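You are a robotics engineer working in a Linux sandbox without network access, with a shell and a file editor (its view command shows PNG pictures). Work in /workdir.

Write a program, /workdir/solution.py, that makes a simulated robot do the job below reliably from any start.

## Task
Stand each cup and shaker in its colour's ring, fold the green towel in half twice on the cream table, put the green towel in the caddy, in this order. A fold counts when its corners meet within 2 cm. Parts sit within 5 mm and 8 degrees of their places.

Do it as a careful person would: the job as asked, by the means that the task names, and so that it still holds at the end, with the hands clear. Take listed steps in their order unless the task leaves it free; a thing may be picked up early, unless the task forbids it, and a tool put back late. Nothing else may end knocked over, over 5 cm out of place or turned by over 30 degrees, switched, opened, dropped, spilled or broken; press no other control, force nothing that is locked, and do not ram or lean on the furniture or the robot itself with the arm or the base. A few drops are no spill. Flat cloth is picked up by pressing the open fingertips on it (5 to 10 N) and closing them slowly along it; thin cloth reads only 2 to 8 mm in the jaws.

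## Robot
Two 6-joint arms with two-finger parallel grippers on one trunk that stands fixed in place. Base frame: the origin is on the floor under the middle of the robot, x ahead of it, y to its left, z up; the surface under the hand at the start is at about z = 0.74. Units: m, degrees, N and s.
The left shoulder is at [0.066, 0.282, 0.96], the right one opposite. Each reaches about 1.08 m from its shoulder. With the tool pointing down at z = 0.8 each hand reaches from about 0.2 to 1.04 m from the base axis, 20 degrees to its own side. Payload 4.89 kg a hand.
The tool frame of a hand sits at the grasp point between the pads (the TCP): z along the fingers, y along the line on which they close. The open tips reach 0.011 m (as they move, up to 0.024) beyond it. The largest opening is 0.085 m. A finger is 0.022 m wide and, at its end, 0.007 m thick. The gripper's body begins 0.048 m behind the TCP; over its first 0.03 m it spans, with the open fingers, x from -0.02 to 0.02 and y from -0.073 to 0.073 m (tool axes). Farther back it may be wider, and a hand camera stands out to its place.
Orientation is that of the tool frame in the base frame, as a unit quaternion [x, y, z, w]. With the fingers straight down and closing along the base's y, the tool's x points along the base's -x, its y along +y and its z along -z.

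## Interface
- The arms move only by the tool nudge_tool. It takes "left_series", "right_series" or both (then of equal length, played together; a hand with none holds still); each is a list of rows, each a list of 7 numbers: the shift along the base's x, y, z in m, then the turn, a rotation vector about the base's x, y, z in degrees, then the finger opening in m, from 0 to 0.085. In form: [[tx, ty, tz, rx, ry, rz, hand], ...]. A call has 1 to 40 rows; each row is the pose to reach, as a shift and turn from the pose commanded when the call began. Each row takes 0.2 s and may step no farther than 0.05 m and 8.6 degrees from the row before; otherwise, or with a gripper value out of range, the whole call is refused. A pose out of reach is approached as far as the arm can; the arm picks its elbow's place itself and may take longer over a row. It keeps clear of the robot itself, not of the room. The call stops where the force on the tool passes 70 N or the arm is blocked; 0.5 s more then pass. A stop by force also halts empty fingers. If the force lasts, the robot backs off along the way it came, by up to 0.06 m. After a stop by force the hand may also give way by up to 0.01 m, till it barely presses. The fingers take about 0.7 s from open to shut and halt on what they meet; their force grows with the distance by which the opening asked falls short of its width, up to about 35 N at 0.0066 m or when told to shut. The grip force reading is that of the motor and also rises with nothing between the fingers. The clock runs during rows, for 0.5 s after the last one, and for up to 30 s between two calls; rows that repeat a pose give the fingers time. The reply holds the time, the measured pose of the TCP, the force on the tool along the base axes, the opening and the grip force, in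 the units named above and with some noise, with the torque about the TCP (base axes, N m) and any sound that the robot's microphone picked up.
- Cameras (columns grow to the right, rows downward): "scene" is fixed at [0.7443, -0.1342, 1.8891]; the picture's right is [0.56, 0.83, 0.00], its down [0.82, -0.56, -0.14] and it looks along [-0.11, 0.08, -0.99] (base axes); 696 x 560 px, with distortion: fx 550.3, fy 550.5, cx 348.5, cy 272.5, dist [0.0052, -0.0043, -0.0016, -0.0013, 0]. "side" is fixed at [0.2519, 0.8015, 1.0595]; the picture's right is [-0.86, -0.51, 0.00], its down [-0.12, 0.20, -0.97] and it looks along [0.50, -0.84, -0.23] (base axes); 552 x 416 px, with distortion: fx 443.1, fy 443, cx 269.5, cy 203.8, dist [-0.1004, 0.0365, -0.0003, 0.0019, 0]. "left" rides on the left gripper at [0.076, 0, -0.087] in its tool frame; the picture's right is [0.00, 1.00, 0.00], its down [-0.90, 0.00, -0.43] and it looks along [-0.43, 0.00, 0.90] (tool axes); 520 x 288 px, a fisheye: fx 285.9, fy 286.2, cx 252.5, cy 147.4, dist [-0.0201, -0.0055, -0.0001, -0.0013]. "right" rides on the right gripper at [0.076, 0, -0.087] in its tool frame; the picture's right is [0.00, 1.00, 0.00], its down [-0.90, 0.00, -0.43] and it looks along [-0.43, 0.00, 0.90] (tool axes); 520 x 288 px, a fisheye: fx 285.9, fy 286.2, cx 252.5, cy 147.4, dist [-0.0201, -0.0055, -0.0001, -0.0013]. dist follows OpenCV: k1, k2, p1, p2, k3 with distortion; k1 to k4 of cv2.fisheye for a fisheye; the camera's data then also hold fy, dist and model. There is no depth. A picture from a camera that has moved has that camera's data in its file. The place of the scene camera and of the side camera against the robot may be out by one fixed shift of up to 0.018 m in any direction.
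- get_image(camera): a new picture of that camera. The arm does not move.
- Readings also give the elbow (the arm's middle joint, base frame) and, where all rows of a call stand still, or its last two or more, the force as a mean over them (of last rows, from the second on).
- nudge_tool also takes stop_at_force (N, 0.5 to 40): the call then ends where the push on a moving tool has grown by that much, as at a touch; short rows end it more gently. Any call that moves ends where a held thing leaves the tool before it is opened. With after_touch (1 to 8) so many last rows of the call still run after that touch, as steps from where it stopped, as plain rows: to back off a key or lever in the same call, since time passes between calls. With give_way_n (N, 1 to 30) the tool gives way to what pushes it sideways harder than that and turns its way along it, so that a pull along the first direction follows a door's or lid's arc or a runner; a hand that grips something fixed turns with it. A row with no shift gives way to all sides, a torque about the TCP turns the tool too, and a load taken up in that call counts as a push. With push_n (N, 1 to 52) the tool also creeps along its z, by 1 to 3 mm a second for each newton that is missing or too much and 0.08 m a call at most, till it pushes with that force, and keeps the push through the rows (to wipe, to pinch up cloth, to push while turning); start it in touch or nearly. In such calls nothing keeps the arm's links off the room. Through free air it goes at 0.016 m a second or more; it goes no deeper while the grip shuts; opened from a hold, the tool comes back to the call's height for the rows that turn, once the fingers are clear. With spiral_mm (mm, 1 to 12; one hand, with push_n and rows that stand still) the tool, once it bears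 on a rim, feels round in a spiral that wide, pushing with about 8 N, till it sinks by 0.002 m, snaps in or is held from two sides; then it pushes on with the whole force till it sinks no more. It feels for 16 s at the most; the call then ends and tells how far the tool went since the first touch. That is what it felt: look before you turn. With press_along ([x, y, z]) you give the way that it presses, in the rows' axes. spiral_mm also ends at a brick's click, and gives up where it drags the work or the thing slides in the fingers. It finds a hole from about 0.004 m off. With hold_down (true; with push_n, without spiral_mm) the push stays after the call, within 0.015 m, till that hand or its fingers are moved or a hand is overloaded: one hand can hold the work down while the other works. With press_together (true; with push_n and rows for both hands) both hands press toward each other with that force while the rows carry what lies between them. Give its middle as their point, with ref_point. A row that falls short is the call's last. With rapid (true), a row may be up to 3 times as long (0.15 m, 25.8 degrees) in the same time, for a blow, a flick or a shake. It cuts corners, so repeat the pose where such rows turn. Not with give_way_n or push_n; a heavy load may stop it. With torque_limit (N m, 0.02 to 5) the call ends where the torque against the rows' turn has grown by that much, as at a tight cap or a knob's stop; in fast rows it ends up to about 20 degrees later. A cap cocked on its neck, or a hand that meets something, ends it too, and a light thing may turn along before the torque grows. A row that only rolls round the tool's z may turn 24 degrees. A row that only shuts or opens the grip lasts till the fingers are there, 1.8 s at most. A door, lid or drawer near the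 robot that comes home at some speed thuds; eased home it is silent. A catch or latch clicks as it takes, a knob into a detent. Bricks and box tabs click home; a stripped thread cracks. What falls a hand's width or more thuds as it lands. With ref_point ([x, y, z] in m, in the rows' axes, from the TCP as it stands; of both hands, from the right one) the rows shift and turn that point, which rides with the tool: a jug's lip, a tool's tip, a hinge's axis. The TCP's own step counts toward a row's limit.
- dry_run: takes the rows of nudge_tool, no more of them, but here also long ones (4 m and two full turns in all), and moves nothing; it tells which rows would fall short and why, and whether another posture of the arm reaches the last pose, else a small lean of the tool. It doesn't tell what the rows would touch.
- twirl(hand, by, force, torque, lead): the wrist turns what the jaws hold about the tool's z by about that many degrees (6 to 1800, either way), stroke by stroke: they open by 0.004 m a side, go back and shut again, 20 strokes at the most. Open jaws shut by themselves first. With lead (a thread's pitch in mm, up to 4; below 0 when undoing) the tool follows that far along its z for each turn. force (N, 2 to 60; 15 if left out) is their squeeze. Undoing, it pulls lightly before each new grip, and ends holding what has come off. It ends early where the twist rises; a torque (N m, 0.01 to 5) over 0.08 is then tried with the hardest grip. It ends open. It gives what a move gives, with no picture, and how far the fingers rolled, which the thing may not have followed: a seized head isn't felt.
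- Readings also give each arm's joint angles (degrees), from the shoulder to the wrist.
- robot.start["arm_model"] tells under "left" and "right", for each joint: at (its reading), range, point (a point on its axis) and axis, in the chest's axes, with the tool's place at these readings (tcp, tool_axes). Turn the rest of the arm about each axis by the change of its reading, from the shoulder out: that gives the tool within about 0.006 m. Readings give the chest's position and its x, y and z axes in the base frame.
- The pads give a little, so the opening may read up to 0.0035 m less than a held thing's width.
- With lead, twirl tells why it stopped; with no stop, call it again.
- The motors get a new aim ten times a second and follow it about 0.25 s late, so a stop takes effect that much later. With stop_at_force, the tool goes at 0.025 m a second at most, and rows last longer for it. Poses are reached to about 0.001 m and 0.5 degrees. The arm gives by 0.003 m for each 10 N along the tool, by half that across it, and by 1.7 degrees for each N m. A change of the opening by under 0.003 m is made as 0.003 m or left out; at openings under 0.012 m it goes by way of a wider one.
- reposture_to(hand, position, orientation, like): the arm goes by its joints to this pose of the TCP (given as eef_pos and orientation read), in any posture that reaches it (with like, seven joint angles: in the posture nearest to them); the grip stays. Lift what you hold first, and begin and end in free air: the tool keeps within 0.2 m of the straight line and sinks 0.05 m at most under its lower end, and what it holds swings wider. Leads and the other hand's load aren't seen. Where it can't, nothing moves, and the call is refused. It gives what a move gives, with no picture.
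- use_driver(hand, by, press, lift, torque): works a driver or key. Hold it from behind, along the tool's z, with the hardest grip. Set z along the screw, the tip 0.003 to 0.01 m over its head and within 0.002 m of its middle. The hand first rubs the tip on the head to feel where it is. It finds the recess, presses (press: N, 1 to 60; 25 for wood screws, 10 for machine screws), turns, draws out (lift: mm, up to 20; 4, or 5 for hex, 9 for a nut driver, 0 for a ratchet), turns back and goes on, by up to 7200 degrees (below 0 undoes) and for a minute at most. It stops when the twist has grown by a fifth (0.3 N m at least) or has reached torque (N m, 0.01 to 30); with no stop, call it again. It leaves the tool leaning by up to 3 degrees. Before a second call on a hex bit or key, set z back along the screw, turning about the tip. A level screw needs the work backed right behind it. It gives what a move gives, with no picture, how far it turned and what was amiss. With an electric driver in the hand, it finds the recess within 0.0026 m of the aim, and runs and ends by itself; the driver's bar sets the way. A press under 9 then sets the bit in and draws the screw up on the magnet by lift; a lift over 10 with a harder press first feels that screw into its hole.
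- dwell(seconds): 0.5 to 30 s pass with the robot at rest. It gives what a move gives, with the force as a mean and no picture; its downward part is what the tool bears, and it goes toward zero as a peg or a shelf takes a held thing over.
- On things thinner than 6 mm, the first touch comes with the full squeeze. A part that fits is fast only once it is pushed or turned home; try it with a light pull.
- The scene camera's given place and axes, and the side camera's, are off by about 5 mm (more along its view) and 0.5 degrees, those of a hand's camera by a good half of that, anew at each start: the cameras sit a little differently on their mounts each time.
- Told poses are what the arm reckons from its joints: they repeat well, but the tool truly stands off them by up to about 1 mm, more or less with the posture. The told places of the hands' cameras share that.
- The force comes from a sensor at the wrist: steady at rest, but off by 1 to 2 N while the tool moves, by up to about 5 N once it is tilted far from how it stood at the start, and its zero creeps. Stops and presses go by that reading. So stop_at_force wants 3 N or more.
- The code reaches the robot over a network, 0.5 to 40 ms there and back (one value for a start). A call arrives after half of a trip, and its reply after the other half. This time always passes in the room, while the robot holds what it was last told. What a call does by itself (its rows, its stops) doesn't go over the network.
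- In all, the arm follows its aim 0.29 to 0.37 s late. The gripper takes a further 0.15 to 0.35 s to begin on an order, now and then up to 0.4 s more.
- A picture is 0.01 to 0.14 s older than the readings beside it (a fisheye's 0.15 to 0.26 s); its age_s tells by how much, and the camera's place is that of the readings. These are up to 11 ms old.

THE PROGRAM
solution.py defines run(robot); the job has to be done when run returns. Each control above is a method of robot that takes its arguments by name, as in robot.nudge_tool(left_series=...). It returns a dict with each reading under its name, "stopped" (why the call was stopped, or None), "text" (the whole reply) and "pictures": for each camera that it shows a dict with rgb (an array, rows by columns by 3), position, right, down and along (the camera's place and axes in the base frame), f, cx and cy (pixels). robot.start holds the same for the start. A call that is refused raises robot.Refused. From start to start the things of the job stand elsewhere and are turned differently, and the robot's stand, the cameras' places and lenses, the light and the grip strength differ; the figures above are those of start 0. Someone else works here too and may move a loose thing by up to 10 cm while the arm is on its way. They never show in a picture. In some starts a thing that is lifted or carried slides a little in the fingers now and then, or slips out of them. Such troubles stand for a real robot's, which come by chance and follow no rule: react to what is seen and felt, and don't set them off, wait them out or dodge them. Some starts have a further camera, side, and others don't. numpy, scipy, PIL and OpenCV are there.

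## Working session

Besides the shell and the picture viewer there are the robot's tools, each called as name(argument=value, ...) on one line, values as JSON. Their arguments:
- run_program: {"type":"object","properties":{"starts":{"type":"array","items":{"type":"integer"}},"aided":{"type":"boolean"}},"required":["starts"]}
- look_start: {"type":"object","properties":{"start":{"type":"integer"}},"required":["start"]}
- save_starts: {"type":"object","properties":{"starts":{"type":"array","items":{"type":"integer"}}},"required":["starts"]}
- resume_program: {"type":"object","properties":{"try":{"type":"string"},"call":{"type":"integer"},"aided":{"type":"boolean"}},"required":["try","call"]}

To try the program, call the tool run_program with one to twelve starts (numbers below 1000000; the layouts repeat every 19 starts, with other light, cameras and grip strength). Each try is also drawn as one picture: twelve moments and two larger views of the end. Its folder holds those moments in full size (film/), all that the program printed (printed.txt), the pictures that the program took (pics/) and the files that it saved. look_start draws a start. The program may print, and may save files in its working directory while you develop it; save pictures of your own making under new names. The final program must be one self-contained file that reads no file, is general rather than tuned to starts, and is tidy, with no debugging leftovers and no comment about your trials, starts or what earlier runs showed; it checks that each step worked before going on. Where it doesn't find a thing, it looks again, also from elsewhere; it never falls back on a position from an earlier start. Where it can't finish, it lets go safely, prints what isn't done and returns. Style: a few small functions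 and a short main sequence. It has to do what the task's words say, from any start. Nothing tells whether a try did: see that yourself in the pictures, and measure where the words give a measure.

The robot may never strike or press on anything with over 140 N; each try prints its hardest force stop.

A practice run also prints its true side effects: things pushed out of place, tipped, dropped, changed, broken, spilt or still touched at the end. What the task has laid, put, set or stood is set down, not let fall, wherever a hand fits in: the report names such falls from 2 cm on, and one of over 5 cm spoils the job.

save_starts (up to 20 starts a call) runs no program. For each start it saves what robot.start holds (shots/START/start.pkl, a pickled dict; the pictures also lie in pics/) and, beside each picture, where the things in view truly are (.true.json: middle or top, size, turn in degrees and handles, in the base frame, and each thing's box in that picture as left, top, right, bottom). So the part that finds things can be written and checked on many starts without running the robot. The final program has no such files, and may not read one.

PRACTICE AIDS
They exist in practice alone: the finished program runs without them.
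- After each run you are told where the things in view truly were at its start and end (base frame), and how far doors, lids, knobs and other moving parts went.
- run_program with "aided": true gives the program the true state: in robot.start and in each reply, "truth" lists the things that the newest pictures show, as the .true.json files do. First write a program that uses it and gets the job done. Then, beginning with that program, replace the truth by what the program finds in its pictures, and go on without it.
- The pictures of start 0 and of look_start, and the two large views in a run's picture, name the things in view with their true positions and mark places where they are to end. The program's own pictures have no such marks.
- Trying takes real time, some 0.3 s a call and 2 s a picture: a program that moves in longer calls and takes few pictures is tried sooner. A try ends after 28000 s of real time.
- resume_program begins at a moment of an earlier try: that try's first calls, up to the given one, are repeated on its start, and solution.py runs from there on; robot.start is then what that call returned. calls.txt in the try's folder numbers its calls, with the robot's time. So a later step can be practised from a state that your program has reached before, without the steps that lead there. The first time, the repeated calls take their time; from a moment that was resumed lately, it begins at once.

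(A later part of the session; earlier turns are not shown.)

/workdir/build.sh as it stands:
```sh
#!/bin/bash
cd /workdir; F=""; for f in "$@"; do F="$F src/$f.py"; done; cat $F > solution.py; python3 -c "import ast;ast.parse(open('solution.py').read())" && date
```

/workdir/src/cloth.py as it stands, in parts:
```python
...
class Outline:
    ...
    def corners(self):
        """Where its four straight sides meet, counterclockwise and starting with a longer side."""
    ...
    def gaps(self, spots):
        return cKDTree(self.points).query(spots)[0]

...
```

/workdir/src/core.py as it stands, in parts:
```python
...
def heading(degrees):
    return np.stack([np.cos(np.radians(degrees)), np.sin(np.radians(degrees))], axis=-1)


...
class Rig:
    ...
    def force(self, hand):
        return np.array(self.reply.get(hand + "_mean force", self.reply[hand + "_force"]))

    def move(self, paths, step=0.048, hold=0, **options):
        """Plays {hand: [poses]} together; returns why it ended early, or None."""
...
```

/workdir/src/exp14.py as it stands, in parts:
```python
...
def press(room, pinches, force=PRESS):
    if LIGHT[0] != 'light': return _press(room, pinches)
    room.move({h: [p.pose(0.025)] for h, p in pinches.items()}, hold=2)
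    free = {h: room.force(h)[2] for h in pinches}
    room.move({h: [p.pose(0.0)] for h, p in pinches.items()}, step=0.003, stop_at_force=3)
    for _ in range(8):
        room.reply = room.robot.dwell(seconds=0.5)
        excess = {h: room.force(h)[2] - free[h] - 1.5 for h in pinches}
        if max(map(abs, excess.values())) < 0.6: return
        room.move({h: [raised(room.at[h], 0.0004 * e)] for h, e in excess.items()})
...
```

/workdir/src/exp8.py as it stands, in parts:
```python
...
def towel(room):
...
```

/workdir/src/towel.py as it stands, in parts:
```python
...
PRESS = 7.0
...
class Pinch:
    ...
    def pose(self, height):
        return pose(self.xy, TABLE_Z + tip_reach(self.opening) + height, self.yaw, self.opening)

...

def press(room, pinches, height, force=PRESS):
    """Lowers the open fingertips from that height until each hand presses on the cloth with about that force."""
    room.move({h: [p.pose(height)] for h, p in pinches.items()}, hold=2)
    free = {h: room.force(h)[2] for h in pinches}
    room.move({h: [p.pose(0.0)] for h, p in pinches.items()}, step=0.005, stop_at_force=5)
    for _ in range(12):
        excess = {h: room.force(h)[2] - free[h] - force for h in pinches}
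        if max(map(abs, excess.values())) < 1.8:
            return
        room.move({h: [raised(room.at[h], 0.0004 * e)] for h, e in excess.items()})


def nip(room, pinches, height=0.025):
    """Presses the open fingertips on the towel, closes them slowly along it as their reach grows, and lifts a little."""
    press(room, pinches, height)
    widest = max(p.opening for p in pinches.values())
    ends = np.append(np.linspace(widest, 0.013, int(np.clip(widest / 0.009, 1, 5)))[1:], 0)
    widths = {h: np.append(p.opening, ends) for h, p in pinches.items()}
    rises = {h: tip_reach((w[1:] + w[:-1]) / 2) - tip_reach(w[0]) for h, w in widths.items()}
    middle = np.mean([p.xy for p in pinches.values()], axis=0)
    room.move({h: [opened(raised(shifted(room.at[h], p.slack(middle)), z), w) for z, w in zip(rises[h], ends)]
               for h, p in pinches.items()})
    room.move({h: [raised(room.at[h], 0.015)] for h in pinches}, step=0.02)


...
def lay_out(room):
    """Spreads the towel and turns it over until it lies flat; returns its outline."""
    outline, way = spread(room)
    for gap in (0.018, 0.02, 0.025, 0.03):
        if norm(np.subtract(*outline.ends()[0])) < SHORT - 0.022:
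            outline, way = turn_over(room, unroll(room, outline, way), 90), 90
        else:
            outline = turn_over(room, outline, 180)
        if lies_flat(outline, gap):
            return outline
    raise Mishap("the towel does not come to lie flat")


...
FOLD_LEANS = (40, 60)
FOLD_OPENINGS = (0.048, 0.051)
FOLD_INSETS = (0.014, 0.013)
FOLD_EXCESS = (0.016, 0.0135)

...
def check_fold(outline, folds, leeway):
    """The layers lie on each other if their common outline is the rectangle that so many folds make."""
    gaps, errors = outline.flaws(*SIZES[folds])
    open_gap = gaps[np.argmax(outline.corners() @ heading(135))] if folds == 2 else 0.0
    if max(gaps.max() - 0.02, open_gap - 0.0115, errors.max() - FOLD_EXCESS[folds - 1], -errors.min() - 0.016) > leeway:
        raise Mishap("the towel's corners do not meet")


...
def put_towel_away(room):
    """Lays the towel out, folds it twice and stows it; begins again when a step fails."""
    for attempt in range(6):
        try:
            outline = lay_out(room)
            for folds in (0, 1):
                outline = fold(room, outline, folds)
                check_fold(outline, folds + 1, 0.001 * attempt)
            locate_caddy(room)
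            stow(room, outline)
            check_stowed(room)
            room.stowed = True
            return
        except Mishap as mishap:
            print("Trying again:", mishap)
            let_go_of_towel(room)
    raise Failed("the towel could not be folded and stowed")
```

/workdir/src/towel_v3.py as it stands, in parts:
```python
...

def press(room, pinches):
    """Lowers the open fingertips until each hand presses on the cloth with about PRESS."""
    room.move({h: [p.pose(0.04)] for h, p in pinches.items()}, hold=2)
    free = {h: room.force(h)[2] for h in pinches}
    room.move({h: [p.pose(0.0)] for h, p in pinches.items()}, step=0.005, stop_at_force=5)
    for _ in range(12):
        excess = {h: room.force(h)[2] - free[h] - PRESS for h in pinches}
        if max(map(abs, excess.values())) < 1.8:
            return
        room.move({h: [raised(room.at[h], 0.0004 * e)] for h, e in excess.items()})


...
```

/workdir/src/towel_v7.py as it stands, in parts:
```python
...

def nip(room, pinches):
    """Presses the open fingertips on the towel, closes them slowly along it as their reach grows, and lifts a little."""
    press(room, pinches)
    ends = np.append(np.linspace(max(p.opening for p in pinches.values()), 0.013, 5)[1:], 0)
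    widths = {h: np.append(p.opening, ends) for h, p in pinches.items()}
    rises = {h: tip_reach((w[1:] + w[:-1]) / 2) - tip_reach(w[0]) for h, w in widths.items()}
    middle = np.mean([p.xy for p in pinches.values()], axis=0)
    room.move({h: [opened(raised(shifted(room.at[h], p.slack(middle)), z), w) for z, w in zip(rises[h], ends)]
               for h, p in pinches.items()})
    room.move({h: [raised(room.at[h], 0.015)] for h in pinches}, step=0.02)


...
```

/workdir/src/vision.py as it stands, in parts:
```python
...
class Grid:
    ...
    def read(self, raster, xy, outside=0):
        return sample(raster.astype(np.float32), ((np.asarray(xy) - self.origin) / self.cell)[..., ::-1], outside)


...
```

```bash
cd /workdir && cp src/towel.py src/towel_v8.py && python3 - <<'EOF'
p='src/towel.py'
s=open(p).read()
s=s.replace('''def press(room, pinches, height, force=PRESS):
    """Lowers the open fingertips from that height until each hand presses on the cloth with about that force."""
    room.move({h: [p.pose(height)] for h, p in pinches.items()}, hold=2)''','''def press(room, pinches):
    """Lowers the open fingertips until each hand presses on the cloth."""
    room.move({h: [p.pose(0.025)] for h, p in pinches.items()}, hold=2)''')
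s=s.replace("free[h] - force for h in pinches","free[h] - PRESS for h in pinches")
s=s.replace("def nip(room, pinches, height=0.025):","def nip(room, pinches):").replace("    press(room, pinches, height)\n","    press(room, pinches)\n")
s=s.replace("int(np.clip(widest / 0.009, 1, 5)))[1:], 0)","5)[1:], 0)")
s=s.replace("for gap in (0.018, 0.02, 0.025, 0.03):","for gap in (0.009, 0.011, 0.015, 0.025):")
s=s.replace("FOLD_OPENINGS = (0.048, 0.051)","FOLD_OPENINGS = (0.048, 0.053)")
s=s.replace("FOLD_EXCESS = (0.016, 0.0135)","FOLD_GAPS = (0.016, 0.0115)\nFOLD_EXCESS = (0.016, 0.012)")
s=s.replace('''    open_gap = gaps[np.argmax(outline.corners() @ heading(135))] if folds == 2 else 0.0
    if max(gaps.max() - 0.02, open_gap - 0.0115, errors.max() - FOLD_EXCESS[folds - 1], -errors.min() - 0.016) > leeway:''','''    if max(gaps.max() - FOLD_GAPS[folds - 1], errors.max() - FOLD_EXCESS[folds - 1], -errors.min() - 0.016) > leeway:''')
s=s.replace("0.001 * attempt","0.0005 * attempt")
open(p,'w').write(s)
EOF
diff src/towel_v8.py src/towel.py; grep -n "press(" src/{core,vision,pieces,caddy,move,plan,room,handle,cloth,towel,main}.py; grep -n "opening" src/towel.py | head -40
```

```text
67,69c67,69
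< def press(room, pinches, height, force=PRESS):
<     """Lowers the open fingertips from that height until each hand presses on the cloth with about that force."""
<     room.move({h: [p.pose(height)] for h, p in pinches.items()}, hold=2)
---
> def press(room, pinches):
>     """Lowers the open fingertips until each hand presses on the cloth."""
>     room.move({h: [p.pose(0.025)] for h, p in pinches.items()}, hold=2)
73c73
<         excess = {h: room.force(h)[2] - free[h] - force for h in pinches}
---
>         excess = {h: room.force(h)[2] - free[h] - PRESS for h in pinches}
79c79
< def nip(room, pinches, height=0.025):
---
> def nip(room, pinches):
81c81
<     press(room, pinches, height)
---
>     press(room, pinches)
83c83
<     ends = np.append(np.linspace(widest, 0.013, int(np.clip(widest / 0.009, 1, 5)))[1:], 0)
---
>     ends = np.append(np.linspace(widest, 0.013, 5)[1:], 0)
360c360
<     for gap in (0.018, 0.02, 0.025, 0.03):
---
>     for gap in (0.009, 0.011, 0.015, 0.025):
375c375
< FOLD_OPENINGS = (0.048, 0.051)
---
> FOLD_OPENINGS = (0.048, 0.053)
377c377,378
< FOLD_EXCESS = (0.016, 0.0135)
---
> FOLD_GAPS = (0.016, 0.0115)
> FOLD_EXCESS = (0.016, 0.012)
408,409c409
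<     open_gap = gaps[np.argmax(outline.corners() @ heading(135))] if folds == 2 else 0.0
<     if max(gaps.max() - 0.02, open_gap - 0.0115, errors.max() - FOLD_EXCESS[folds - 1], -errors.min() - 0.016) > leeway:
---
>     if max(gaps.max() - FOLD_GAPS[folds - 1], errors.max() - FOLD_EXCESS[folds - 1], -errors.min() - 0.016) > leeway:
453c453
<                 check_fold(outline, folds + 1, 0.001 * attempt)
---
>                 check_fold(outline, folds + 1, 0.0005 * attempt)
src/towel.py:67:def press(room, pinches):
src/towel.py:81:    press(room, pinches)
src/towel.py:218:    with suppress(Unseen):
src/towel.py:221:        with suppress(Unseen):
src/towel.py:255:    with suppress(Unseen):
16:    opening: float = 0.052
26:        return pose(self.xy, TABLE_Z + tip_reach(self.opening) + height, self.yaw, self.opening)
31:        return abs(toward @ across(heading(self.inward))) * self.opening / 2 * toward
42:def edge_pinch(spot, inward, opening=0.048, inset=0.014, splay=0.0):
44:    return Pinch(spot + inset * unit(inward), bearing(inward), opening, bearing(inward), splay)
61:    room.move({h: [opened(over(room.at[h]), p.opening), p.pose(0.14)] for h, p in pinches.items()})
82:    widest = max(p.opening for p in pinches.values())
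84:    widths = {h: np.append(p.opening, ends) for h, p in pinches.items()}
97:        pinches = {h: replace(p, xy=p.xy + 0.006 * heading(p.inward), opening=min(p.opening + 0.01, FULL_OPEN))
159:def release(room, hands, z=0.775, opening=0.02):
163:    room.grip(hands, opening)
165:    room.move({h: [q, eased(h, pose(q, max(q[2], TRAVEL_Z), q[5], opening), room.table)] for h, q in backs.items()})
```

```bash
cd /workdir && ./build.sh core vision pieces caddy move plan room handle cloth towel main && wc solution.py && python3 -m pyflakes solution.py 2>&1 | head; cp solution.py final_v1.py; sed -n 1,420p solution.py
```

```text
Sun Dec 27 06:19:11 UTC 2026
 1796 10488 85604 solution.py
python3.13: No module named pyflakes
"""Stands the cups and shakers in their rings, folds the towel twice and lays it in the caddy."""
from collections import Counter
from contextlib import suppress
from copy import copy
from dataclasses import dataclass, replace

import cv2
import numpy as np
from scipy import ndimage
from scipy.optimize import linear_sum_assignment
from scipy.spatial import cKDTree
from scipy.spatial.transform import Rotation as Rot

HANDS = ("left", "right")
SIDE = {"left": 1.0, "right": -1.0}
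OTHER = {"left": "right", "right": "left"}
UP = np.array([0.0, 0.0, 1.0])
TABLE_Z = 0.74
TABLE_HALF = np.array([0.4, 0.6])
FULL_OPEN = 0.085


class Failed(Exception):
    """A step did not work and cannot be repaired."""


class Mishap(Exception):
    """A step did not work and can be begun again."""


class Unseen(Mishap):
    """What was looked for is not in the pictures."""


def norm(v):
    return np.linalg.norm(v, axis=-1)


def unit(v):
    v = np.asarray(v, float)
    return v / np.maximum(norm(v), 1e-12)[..., None]


def dot(a, b):
    return (a * b).sum(axis=-1)


def heading(degrees):
    return np.stack([np.cos(np.radians(degrees)), np.sin(np.radians(degrees))], axis=-1)


def bearing(v):
    return np.degrees(np.arctan2(np.asarray(v)[..., 1], np.asarray(v)[..., 0]))


def wrap(degrees, period=360.0):
    return (degrees + period / 2) % period - period / 2


def across(v):
    return np.stack([-v[..., 1], v[..., 0]], axis=-1)


def turned(xy, degrees):
    xy, (c, s) = np.asarray(xy, float), heading(degrees)
    return c * xy + s * across(xy)


def at_height(xy, z):
    xy = np.asarray(xy, float)[..., :2]
    return np.concatenate([xy, np.broadcast_to(z, xy.shape[:-1])[..., None]], axis=-1)


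# ---------------------------------------------------------------- arms
# A pose is [x, y, z, lean_x, lean_y, yaw, opening]: the tool hangs straight down, is turned by
# yaw about the vertical, and then its wrist leans toward (lean_x, lean_y) by that many degrees.

DOWN = Rot.from_quat([0, 1, 0, 0])


def pose(xy, z, yaw=0.0, opening=FULL_OPEN, lean=(0.0, 0.0)):
    return np.array([xy[0], xy[1], z, lean[0], lean[1], yaw, opening], float)


def leaning(lean):
    return Rot.from_rotvec(at_height(across(lean), 0.0), degrees=True)


def rotation(q):
    return leaning(q[..., 3:5]) * Rot.from_rotvec(q[..., 5:6] * UP, degrees=True) * DOWN


def pose_of(position, turn, opening, near_yaw=0.0):
    back = -turn.apply(UP)
    lean = unit(back[..., :2]) * np.degrees(np.arccos(np.clip(back[..., 2:], -1, 1)))
    yaw = near_yaw + wrap(bearing((leaning(-lean) * turn).apply([-1, 0, 0])) - near_yaw)
    return np.concatenate([position, lean, np.stack(np.broadcast_arrays(yaw, opening), axis=-1)], axis=-1)


def shifted(q, by):
    q = q.copy()
    q[..., :np.shape(by)[-1]] += by
    return q


def raised(q, by):
    return shifted(q, np.multiply.outer(by, UP))


def opened(q, opening):
    q = q.copy()
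    q[..., 6] = opening
    return q


def tip_reach(opening):
    """How far the fingertips stand beyond the TCP."""
    return np.sqrt(0.0575 ** 2 - (opening / 2 - 0.0055) ** 2) - 0.033


class Rig:
    """Moves both arms through lists of poses and keeps track of where they were sent."""

    def __init__(self, robot):
        self.robot = robot
        self.reply = robot.start
        self.at = {h: pose((0, 0), 0, opening=min(robot.start[h + "_width"], FULL_OPEN)) for h in HANDS}
        self.at = {h: self.measured(h) for h in HANDS}

    def measured(self, hand):
        turn = Rot.from_quat(self.reply[hand + "_orientation"])
        return pose_of(self.reply[hand + "_eef_pos"], turn, self.at[hand][6], self.at[hand][5])

    def width(self, hand):
        return self.reply[hand + "_width"]

    def force(self, hand):
        return np.array(self.reply.get(hand + "_mean force", self.reply[hand + "_force"]))

    def move(self, paths, step=0.048, hold=0, **options):
        """Plays {hand: [poses]} together; returns why it ended early, or None."""
        hands = list(paths)
        last, rows = np.array([self.at[h] for h in hands]), []
        for i in range(max(len(path) for path in paths.values())):
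            goal = np.array([paths[h][min(i, len(paths[h]) - 1)] for h in hands])
            d = goal - last
            n = max(norm(d[:, :3]).max() / step, np.hypot(norm(d[:, 3:5]), 1.3 * d[:, 5]).max() / 8.3, 1)
            n = int(np.ceil(n - 1e-6))
            rows += [last + d * k / n for k in range(1, n + 1)]
            last = goal
        rows += rows[-1:] * hold
        while rows:
            swing = [abs(row - rows[0])[:, 3:6].sum(axis=1).max() for row in rows[:40]]
            count = next((i for i, s in enumerate(swing) if s > 160), len(swing))
            stop = self.play(hands, np.array(rows[:count]), options)
            if stop:
                return stop
            rows = rows[count:]
        return None

    def play(self, hands, rows, options):
        series = {}
        for i, h in enumerate(hands):
            turns = (rotation(rows[:, i]) * rotation(self.at[h]).inv()).as_rotvec(degrees=True)
            series[h + "_series"] = np.column_stack(
                [rows[:, i, :3] - self.at[h][:3], turns, np.clip(rows[:, i, 6], 0, FULL_OPEN)]).tolist()
        try:
            self.reply = self.robot.nudge_tool(**series, **options)
        except self.robot.Refused as refusal:
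            return f"refused: {refusal}"
        stop = self.reply["stopped"]
        for i, h in enumerate(hands):
            self.at[h] = rows[np.argmin(norm(rows[:, i, :3] - self.reply[h + "_eef_pos"])) if stop else -1, i].copy()
            self.at[h][6] = rows[-1, i, 6]
            real = self.measured(h)
            off = norm(real[:3] - self.at[h][:3])
            if off > 0.008 or (rotation(real) * rotation(self.at[h]).inv()).magnitude() > 0.07:
                stop = stop or "fell short"
            if stop or (off > 0.0007 and norm(self.force(h)) < 3):
                self.at[h] = real
        return stop

    def go(self, hand, *path, **options):
        return self.move({hand: path}, **options)

    def grip(self, hands, opening):
        self.move({h: [opened(self.at[h], opening)] for h in hands})

    def pictures(self, *cameras):
        self.reply = self.robot.dwell(seconds=0.5)
        return [self.robot.get_image(camera=camera)["pictures"][camera] for camera in cameras]


def hand_spheres(opening):
    """Spheres (x, y, z, radius in the tool frame) that enclose fingers, palm, camera and wrist."""
    half, tip = opening / 2, tip_reach(opening)
    finger = [(x, half + r, tip - back, r) for x in (-0.007, 0.007)
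              for back, r in ((0.004, 0.004), (0.016, 0.005), (0.03, 0.007))]
    finger += [(0, half + 0.013, tip - 0.046, 0.015), (0, 0.03 + 0.55 * half, -0.068, 0.021)]
    body = [(0, 0, -0.09, 0.04), (0, 0, -0.14, 0.042), (0, 0, -0.19, 0.046), (0, 0, -0.255, 0.06),
            (0.082, 0, -0.1, 0.027), (0.05, 0, -0.12, 0.025)]
    return np.array(finger + [(x, -y, z, r) for x, y, z, r in finger] + body)


def shoulder(hand):
    return np.array([0.06, SIDE[hand] * 0.42, 0.96])


def arm_shape(hand, poses):
    """For each pose: the spheres of hand and wrist, their radii, the reach left and the last joint's angle."""
    axes = rotation(poses).as_matrix()
    wrist = poses[:, :3] - 0.242 * axes[:, :, 2]
    out = (wrist - shoulder(hand))[:, :2]
    swing = bearing(out) + SIDE[hand] * np.degrees(np.arcsin(np.minimum(0.134 / norm(out), 1)))
    lateral = at_height(across(heading(swing)), 0.0)
    ahead = unit(np.cross(axes[:, :, 2], lateral))
    knee = wrist - 0.1 * ahead
    forearm = knee + SIDE[hand] * 0.127 * lateral
    local = hand_spheres(poses[0, 6])
    centres = np.concatenate([poses[:, None, :3] + np.einsum("nij,kj->nki", axes, local[:, :3]),
                              np.stack([knee, forearm, forearm + SIDE[hand] * 0.02 * lateral], axis=1)], axis=1)
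    roll = np.degrees(np.arccos(np.clip(-dot(axes[:, :, 0], ahead), -1, 1)))
    return (centres, np.append(local[:, 3], [0.06, 0.06, 0.05]), 0.817 - norm(forearm - shoulder(hand)),
            np.maximum(roll, abs(poses[:, 5] - swing)))


IMPOSSIBLE = 10.0


def risk(hand, poses, table, clouds=()):
    """A cost for each pose: 0 with room to spare all round, IMPOSSIBLE or more where it cannot be taken."""
    centres, radii, reach, roll = arm_shape(hand, poses)
    x, y, z = np.moveaxis(centres - at_height(table, TABLE_Z), -1, 0)
    walls = (np.minimum(TABLE_HALF[0] - x, y + TABLE_HALF[1]) - radii).min(axis=1)
    floor = (z - radii - 0.08 * (y > TABLE_HALF[1])).min(axis=1)
    margins = [(walls - 0.005) / 0.06, floor / 0.004, (reach - 0.004) / 0.035, (0.655 - reach) / 0.025, (168 - roll) / 20]
    for tree, wanted in clouds:
        margins.append((tree.query(centres, distance_upper_bound=0.1)[0] - radii).min(axis=1) / wanted)
    lack = np.clip(1 - np.array(margins), 0, 5)
    return (lack ** 2).sum(axis=0) + IMPOSSIBLE * (lack > 1).any(axis=0)


def facing(hand, xy):
    """The yaw at which the last joint of that arm is in the middle of its range."""
    out = np.asarray(xy)[..., :2] - shoulder(hand)[:2]
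    return bearing(out) + SIDE[hand] * np.degrees(np.arcsin(np.minimum(0.134 / norm(out), 1)))


# ---------------------------------------------------------------- cameras

def project(picture, points):
    """Pixels (column, row) of points in the base frame; far outside the picture if behind it."""
    d = np.asarray(points, float) - picture["position"]
    x, y, z = (d @ np.asarray(picture[axis], float) for axis in ("right", "down", "along"))
    k = [*picture.get("dist", ()), 0, 0, 0, 0, 0]
    if picture.get("model") == "fisheye":
        r = np.maximum(np.hypot(x, y), 1e-9)
        t = np.arctan2(r, z)
        s = t * (1 + t**2 * (k[0] + t**2 * (k[1] + t**2 * (k[2] + t**2 * k[3])))) / r
        u, v, seen = x * s, y * s, t < 1.3
    else:
        x, y = x / np.maximum(z, 1e-6), y / np.maximum(z, 1e-6)
        r2 = np.minimum(x * x + y * y, 2.0)
        s = 1 + r2 * (k[0] + r2 * (k[1] + r2 * k[4]))
        u = x * s + 2 * k[2] * x * y + k[3] * (r2 + 2 * x * x)
        v = y * s + k[2] * (r2 + 2 * y * y) + 2 * k[3] * x * y
        seen = r2 < 2.0
    pixels = np.stack([picture["cx"] + picture["f"] * u,
                       picture["cy"] + picture.get("fy", picture["f"]) * v], axis=-1)
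    return np.where(seen[..., None], pixels, -1e4)


def sample(image, pixels, outside=0):
    """The image's values at these pixels."""
    flat = np.asarray(pixels, np.float32).reshape(-1, 2)
    padded = np.zeros((-(-len(flat) // 1024) * 1024, 2), np.float32)
    padded[:len(flat)] = flat
    out = cv2.remap(image, padded.reshape(-1, 1024, 2), None, cv2.INTER_LINEAR,
                    borderMode=cv2.BORDER_CONSTANT, borderValue=(outside,) * 4)
    return out.reshape(len(padded), -1)[:len(flat)].reshape(np.shape(pixels)[:-1] + image.shape[2:])


class Grid:
    """A level raster over the table; its rows run along x and its columns along y."""

    def __init__(self, centre, half, cell):
        self.cell = cell
        count = np.round(2 * np.broadcast_to(half, 2) / cell).astype(int) + 1
        self.origin = np.asarray(centre, float)[:2] - (count - 1) * cell / 2
        self.xy = self.origin + np.moveaxis(np.indices(count), 0, -1) * cell

    def view(self, picture, image, z, outside=0):
        return sample(image, project(picture, at_height(self.xy, z)), outside)

    def read(self, raster, xy, outside=0):
        return sample(raster.astype(np.float32), ((np.asarray(xy) - self.origin) / self.cell)[..., ::-1], outside)


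def log_colour(rgb):
    """Red against green, blue against green and lightness, as logarithms."""
    r, g, b = np.moveaxis(np.log(np.asarray(rgb, np.float32) + 4), -1, 0)
    return np.stack([r - g, b - g, (r + g + b) / 3], axis=-1)


def ramp(x, zero, one):
    return np.clip((x - zero) / (one - zero), 0, 1)


def table_colours(pictures, table):
    """How the bare cream table looks to each camera; it serves as the white balance."""
    grid = Grid(table, TABLE_HALF - 0.03, 0.008)

    def usual(camera, where):
        rgb = grid.view(pictures[camera], pictures[camera]["rgb"], TABLE_Z)
        seen = log_colour(rgb[where & (rgb.min(axis=-1) > 45) & (rgb.max(axis=-1) < 254)])
        if len(seen) < 20:
            return np.array([0.11, -0.2, 5.4])
        few = seen[::len(seen) // 300 + 1]
        alike = norm((few[:, None] - few) * (1, 1, 0.15)) < 0.05
        return np.median(few[alike[np.argmax(alike.sum(axis=1))]], axis=0)

    above = log_colour(grid.view(pictures["scene"], pictures["scene"]["rgb"], TABLE_Z))
    bare = ndimage.binary_erosion(norm((above - usual("scene", True)) * (1, 1, 0.15)) < 0.12, iterations=2)
    return {camera: usual(camera, bare) for camera in ("scene", *HANDS)}


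CREAM = np.array([0.05, -0.12, 0.0])
WOOD = np.array([0.16, -0.27])
HUES = {"red": (-3, 12, 0.25), "orange": (-40, 19, 0.4), "yellow": (-77, 12, 0.4),
        "green": (-140, 26, 0.3), "blue": (132, 28, 0.2), "purple": (76, 30, 0.14)}


class View:
    """A picture with its colours balanced, its edges marked and the robot's fingers blanked out."""

    def __init__(self, picture, white, hands=()):
        self.picture = picture
        rgb = picture["rgb"].astype(np.float32)
        self.colour = (log_colour(cv2.GaussianBlur(rgb, (0, 0), 0.8)) - white + CREAM).astype(np.float32)
        self.clear = np.ones(rgb.shape[:2], np.float32)
        self.clear = self.without([block for q in hands for block in finger_blocks(q)]).clear
        smooth = cv2.GaussianBlur(rgb, (0, 0), 0.9)
        dx, dy = (cv2.Sobel(smooth, -1, *order) / 8 for order in ((1, 0), (0, 1)))
        power = dot(dx, dx) + dot(dy, dy)
        scale = np.sqrt(power + 1e-6) * (2 * cv2.GaussianBlur(np.sqrt(power), (0, 0), 3) + 3)
        self.edges = np.dstack([dot(dx, dx) - dot(dy, dy), 2 * dot(dx, dy)]) * (self.clear / scale)[..., None]
        self.soft_edges = 2 * cv2.GaussianBlur(self.edges, (0, 0), 2.0)
        self.likenesses = {}

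    def without(self, blocks):
        """The view with these convex blocks of points blanked out."""
        view = copy(self)
        view.clear, view.likenesses = self.clear.copy(), {}
        for block in blocks:
            pixels = project(self.picture, block)
            if (pixels[:, 0] > -1e3).sum() > 2:
                outline = cv2.convexHull(np.round(pixels[pixels[:, 0] > -1e3]).astype(np.int32))
                cv2.fillConvexPoly(view.clear, outline, 0)
                cv2.polylines(view.clear, [outline], True, 0, 4)
        return view

    def likeness(self, name):
        """From 0 to 1, how much each pixel has the named colour."""
        if name not in self.likenesses:
            strength, light = norm(self.colour[..., :2]), self.colour[..., 2]
            greener, bluer = (dot(self.colour[..., :2] - CREAM[:2], heading(a)) for a in (-158, 112))
            if name == "white":
                like = ramp(norm(self.colour[..., :2] - CREAM[:2] / 2), 0.28, 0.14) * ramp(light, -1.4, -0.9)
            elif name == "outlined":
                edges = self.edges * (ramp(norm(self.edges), 0.2, 0.35) * self.clear)[..., None]
                like = cv2.GaussianBlur(norm(edges), (0, 0), 14) - norm(cv2.GaussianBlur(edges, (0, 0), 14))
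            elif name == "paint":
                like = cv2.GaussianBlur(ramp(norm(self.colour[..., :2] - WOOD), 0.1, 0.35), (0, 0), 1.5)
            elif name == "wood":
                like = ramp(norm(self.colour[..., :2] - WOOD), 0.16, 0.08)
            elif name == "board":
                like = ramp(greener, 0.1, 0.2) * ramp(bluer, 0.09, 0.13) * ramp(bluer, 0.3, 0.24)
            elif name == "towel":
                like = ramp(greener, 0.1, 0.3) * ramp(bluer, 0.13, 0.08) * ramp(bluer, -0.3, -0.2)
            elif name == "black":
                like = ramp(strength, 0.32, 0.2) * ramp(light, -0.7, -1.1)
            else:
                hue, spread, least = HUES[name]
                like = ramp(abs(wrap(bearing(self.colour) - hue)), 1.5 * spread, 0.7 * spread)
                like *= ramp(strength, least, least + 0.16)
            self.likenesses[name] = like.astype(np.float32)
        return self.likenesses[name]


def finger_blocks(q):
    """Corner points of convex blocks that cover both fingers of a hand."""
    half, tip = q[6] / 2, tip_reach(q[6])
    sections = [(0.012, half, half + 0.009, tip + 0.001), (0.012, half, half + 0.016, tip - 0.036),
                (0.017, half - 0.002, half + 0.028, tip - 0.044), (0.021, 0.0, 0.075, -0.08)]
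    return [q[:3] + rotation(q).apply([(sx * x, side * y, z) for x, *ys, z in pair for y in ys for sx in (-1, 1)])
            for side in (-1, 1) for pair in zip(sections, sections[1:])]


def normals_of(curves):
    """Unit normals of curves of pixels that run along the second last axis."""
    return across(unit(np.gradient(curves, axis=-2)))


def edge_strength(view, pixels, normals, soft=False):
    x, y = normals[..., 0], normals[..., 1]
    return dot(sample(view.soft_edges if soft else view.edges, pixels), np.stack([x * x - y * y, 2 * x * y], axis=-1))


def align(outlines, views, spread, reaches, strength=edge_strength):
    """Fits a model to the edges in the views, from its parameters at zero, which may vary by about spread.

    outlines(parameters, view) gives curves of pixels and which of their points can be seen.
    Returns the parameters and the share of those points that lie on an edge.
    """
    x, spread = np.zeros(len(spread)), np.asarray(spread, float)
    for reach in reaches:
        found, steps = [], np.arange(-reach, reach + 0.1, 0.25)
        for view in views:
            curves, shown = outlines(x * spread, view)
            shown = shown & (sample(view.clear, curves) > 0.9)
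```

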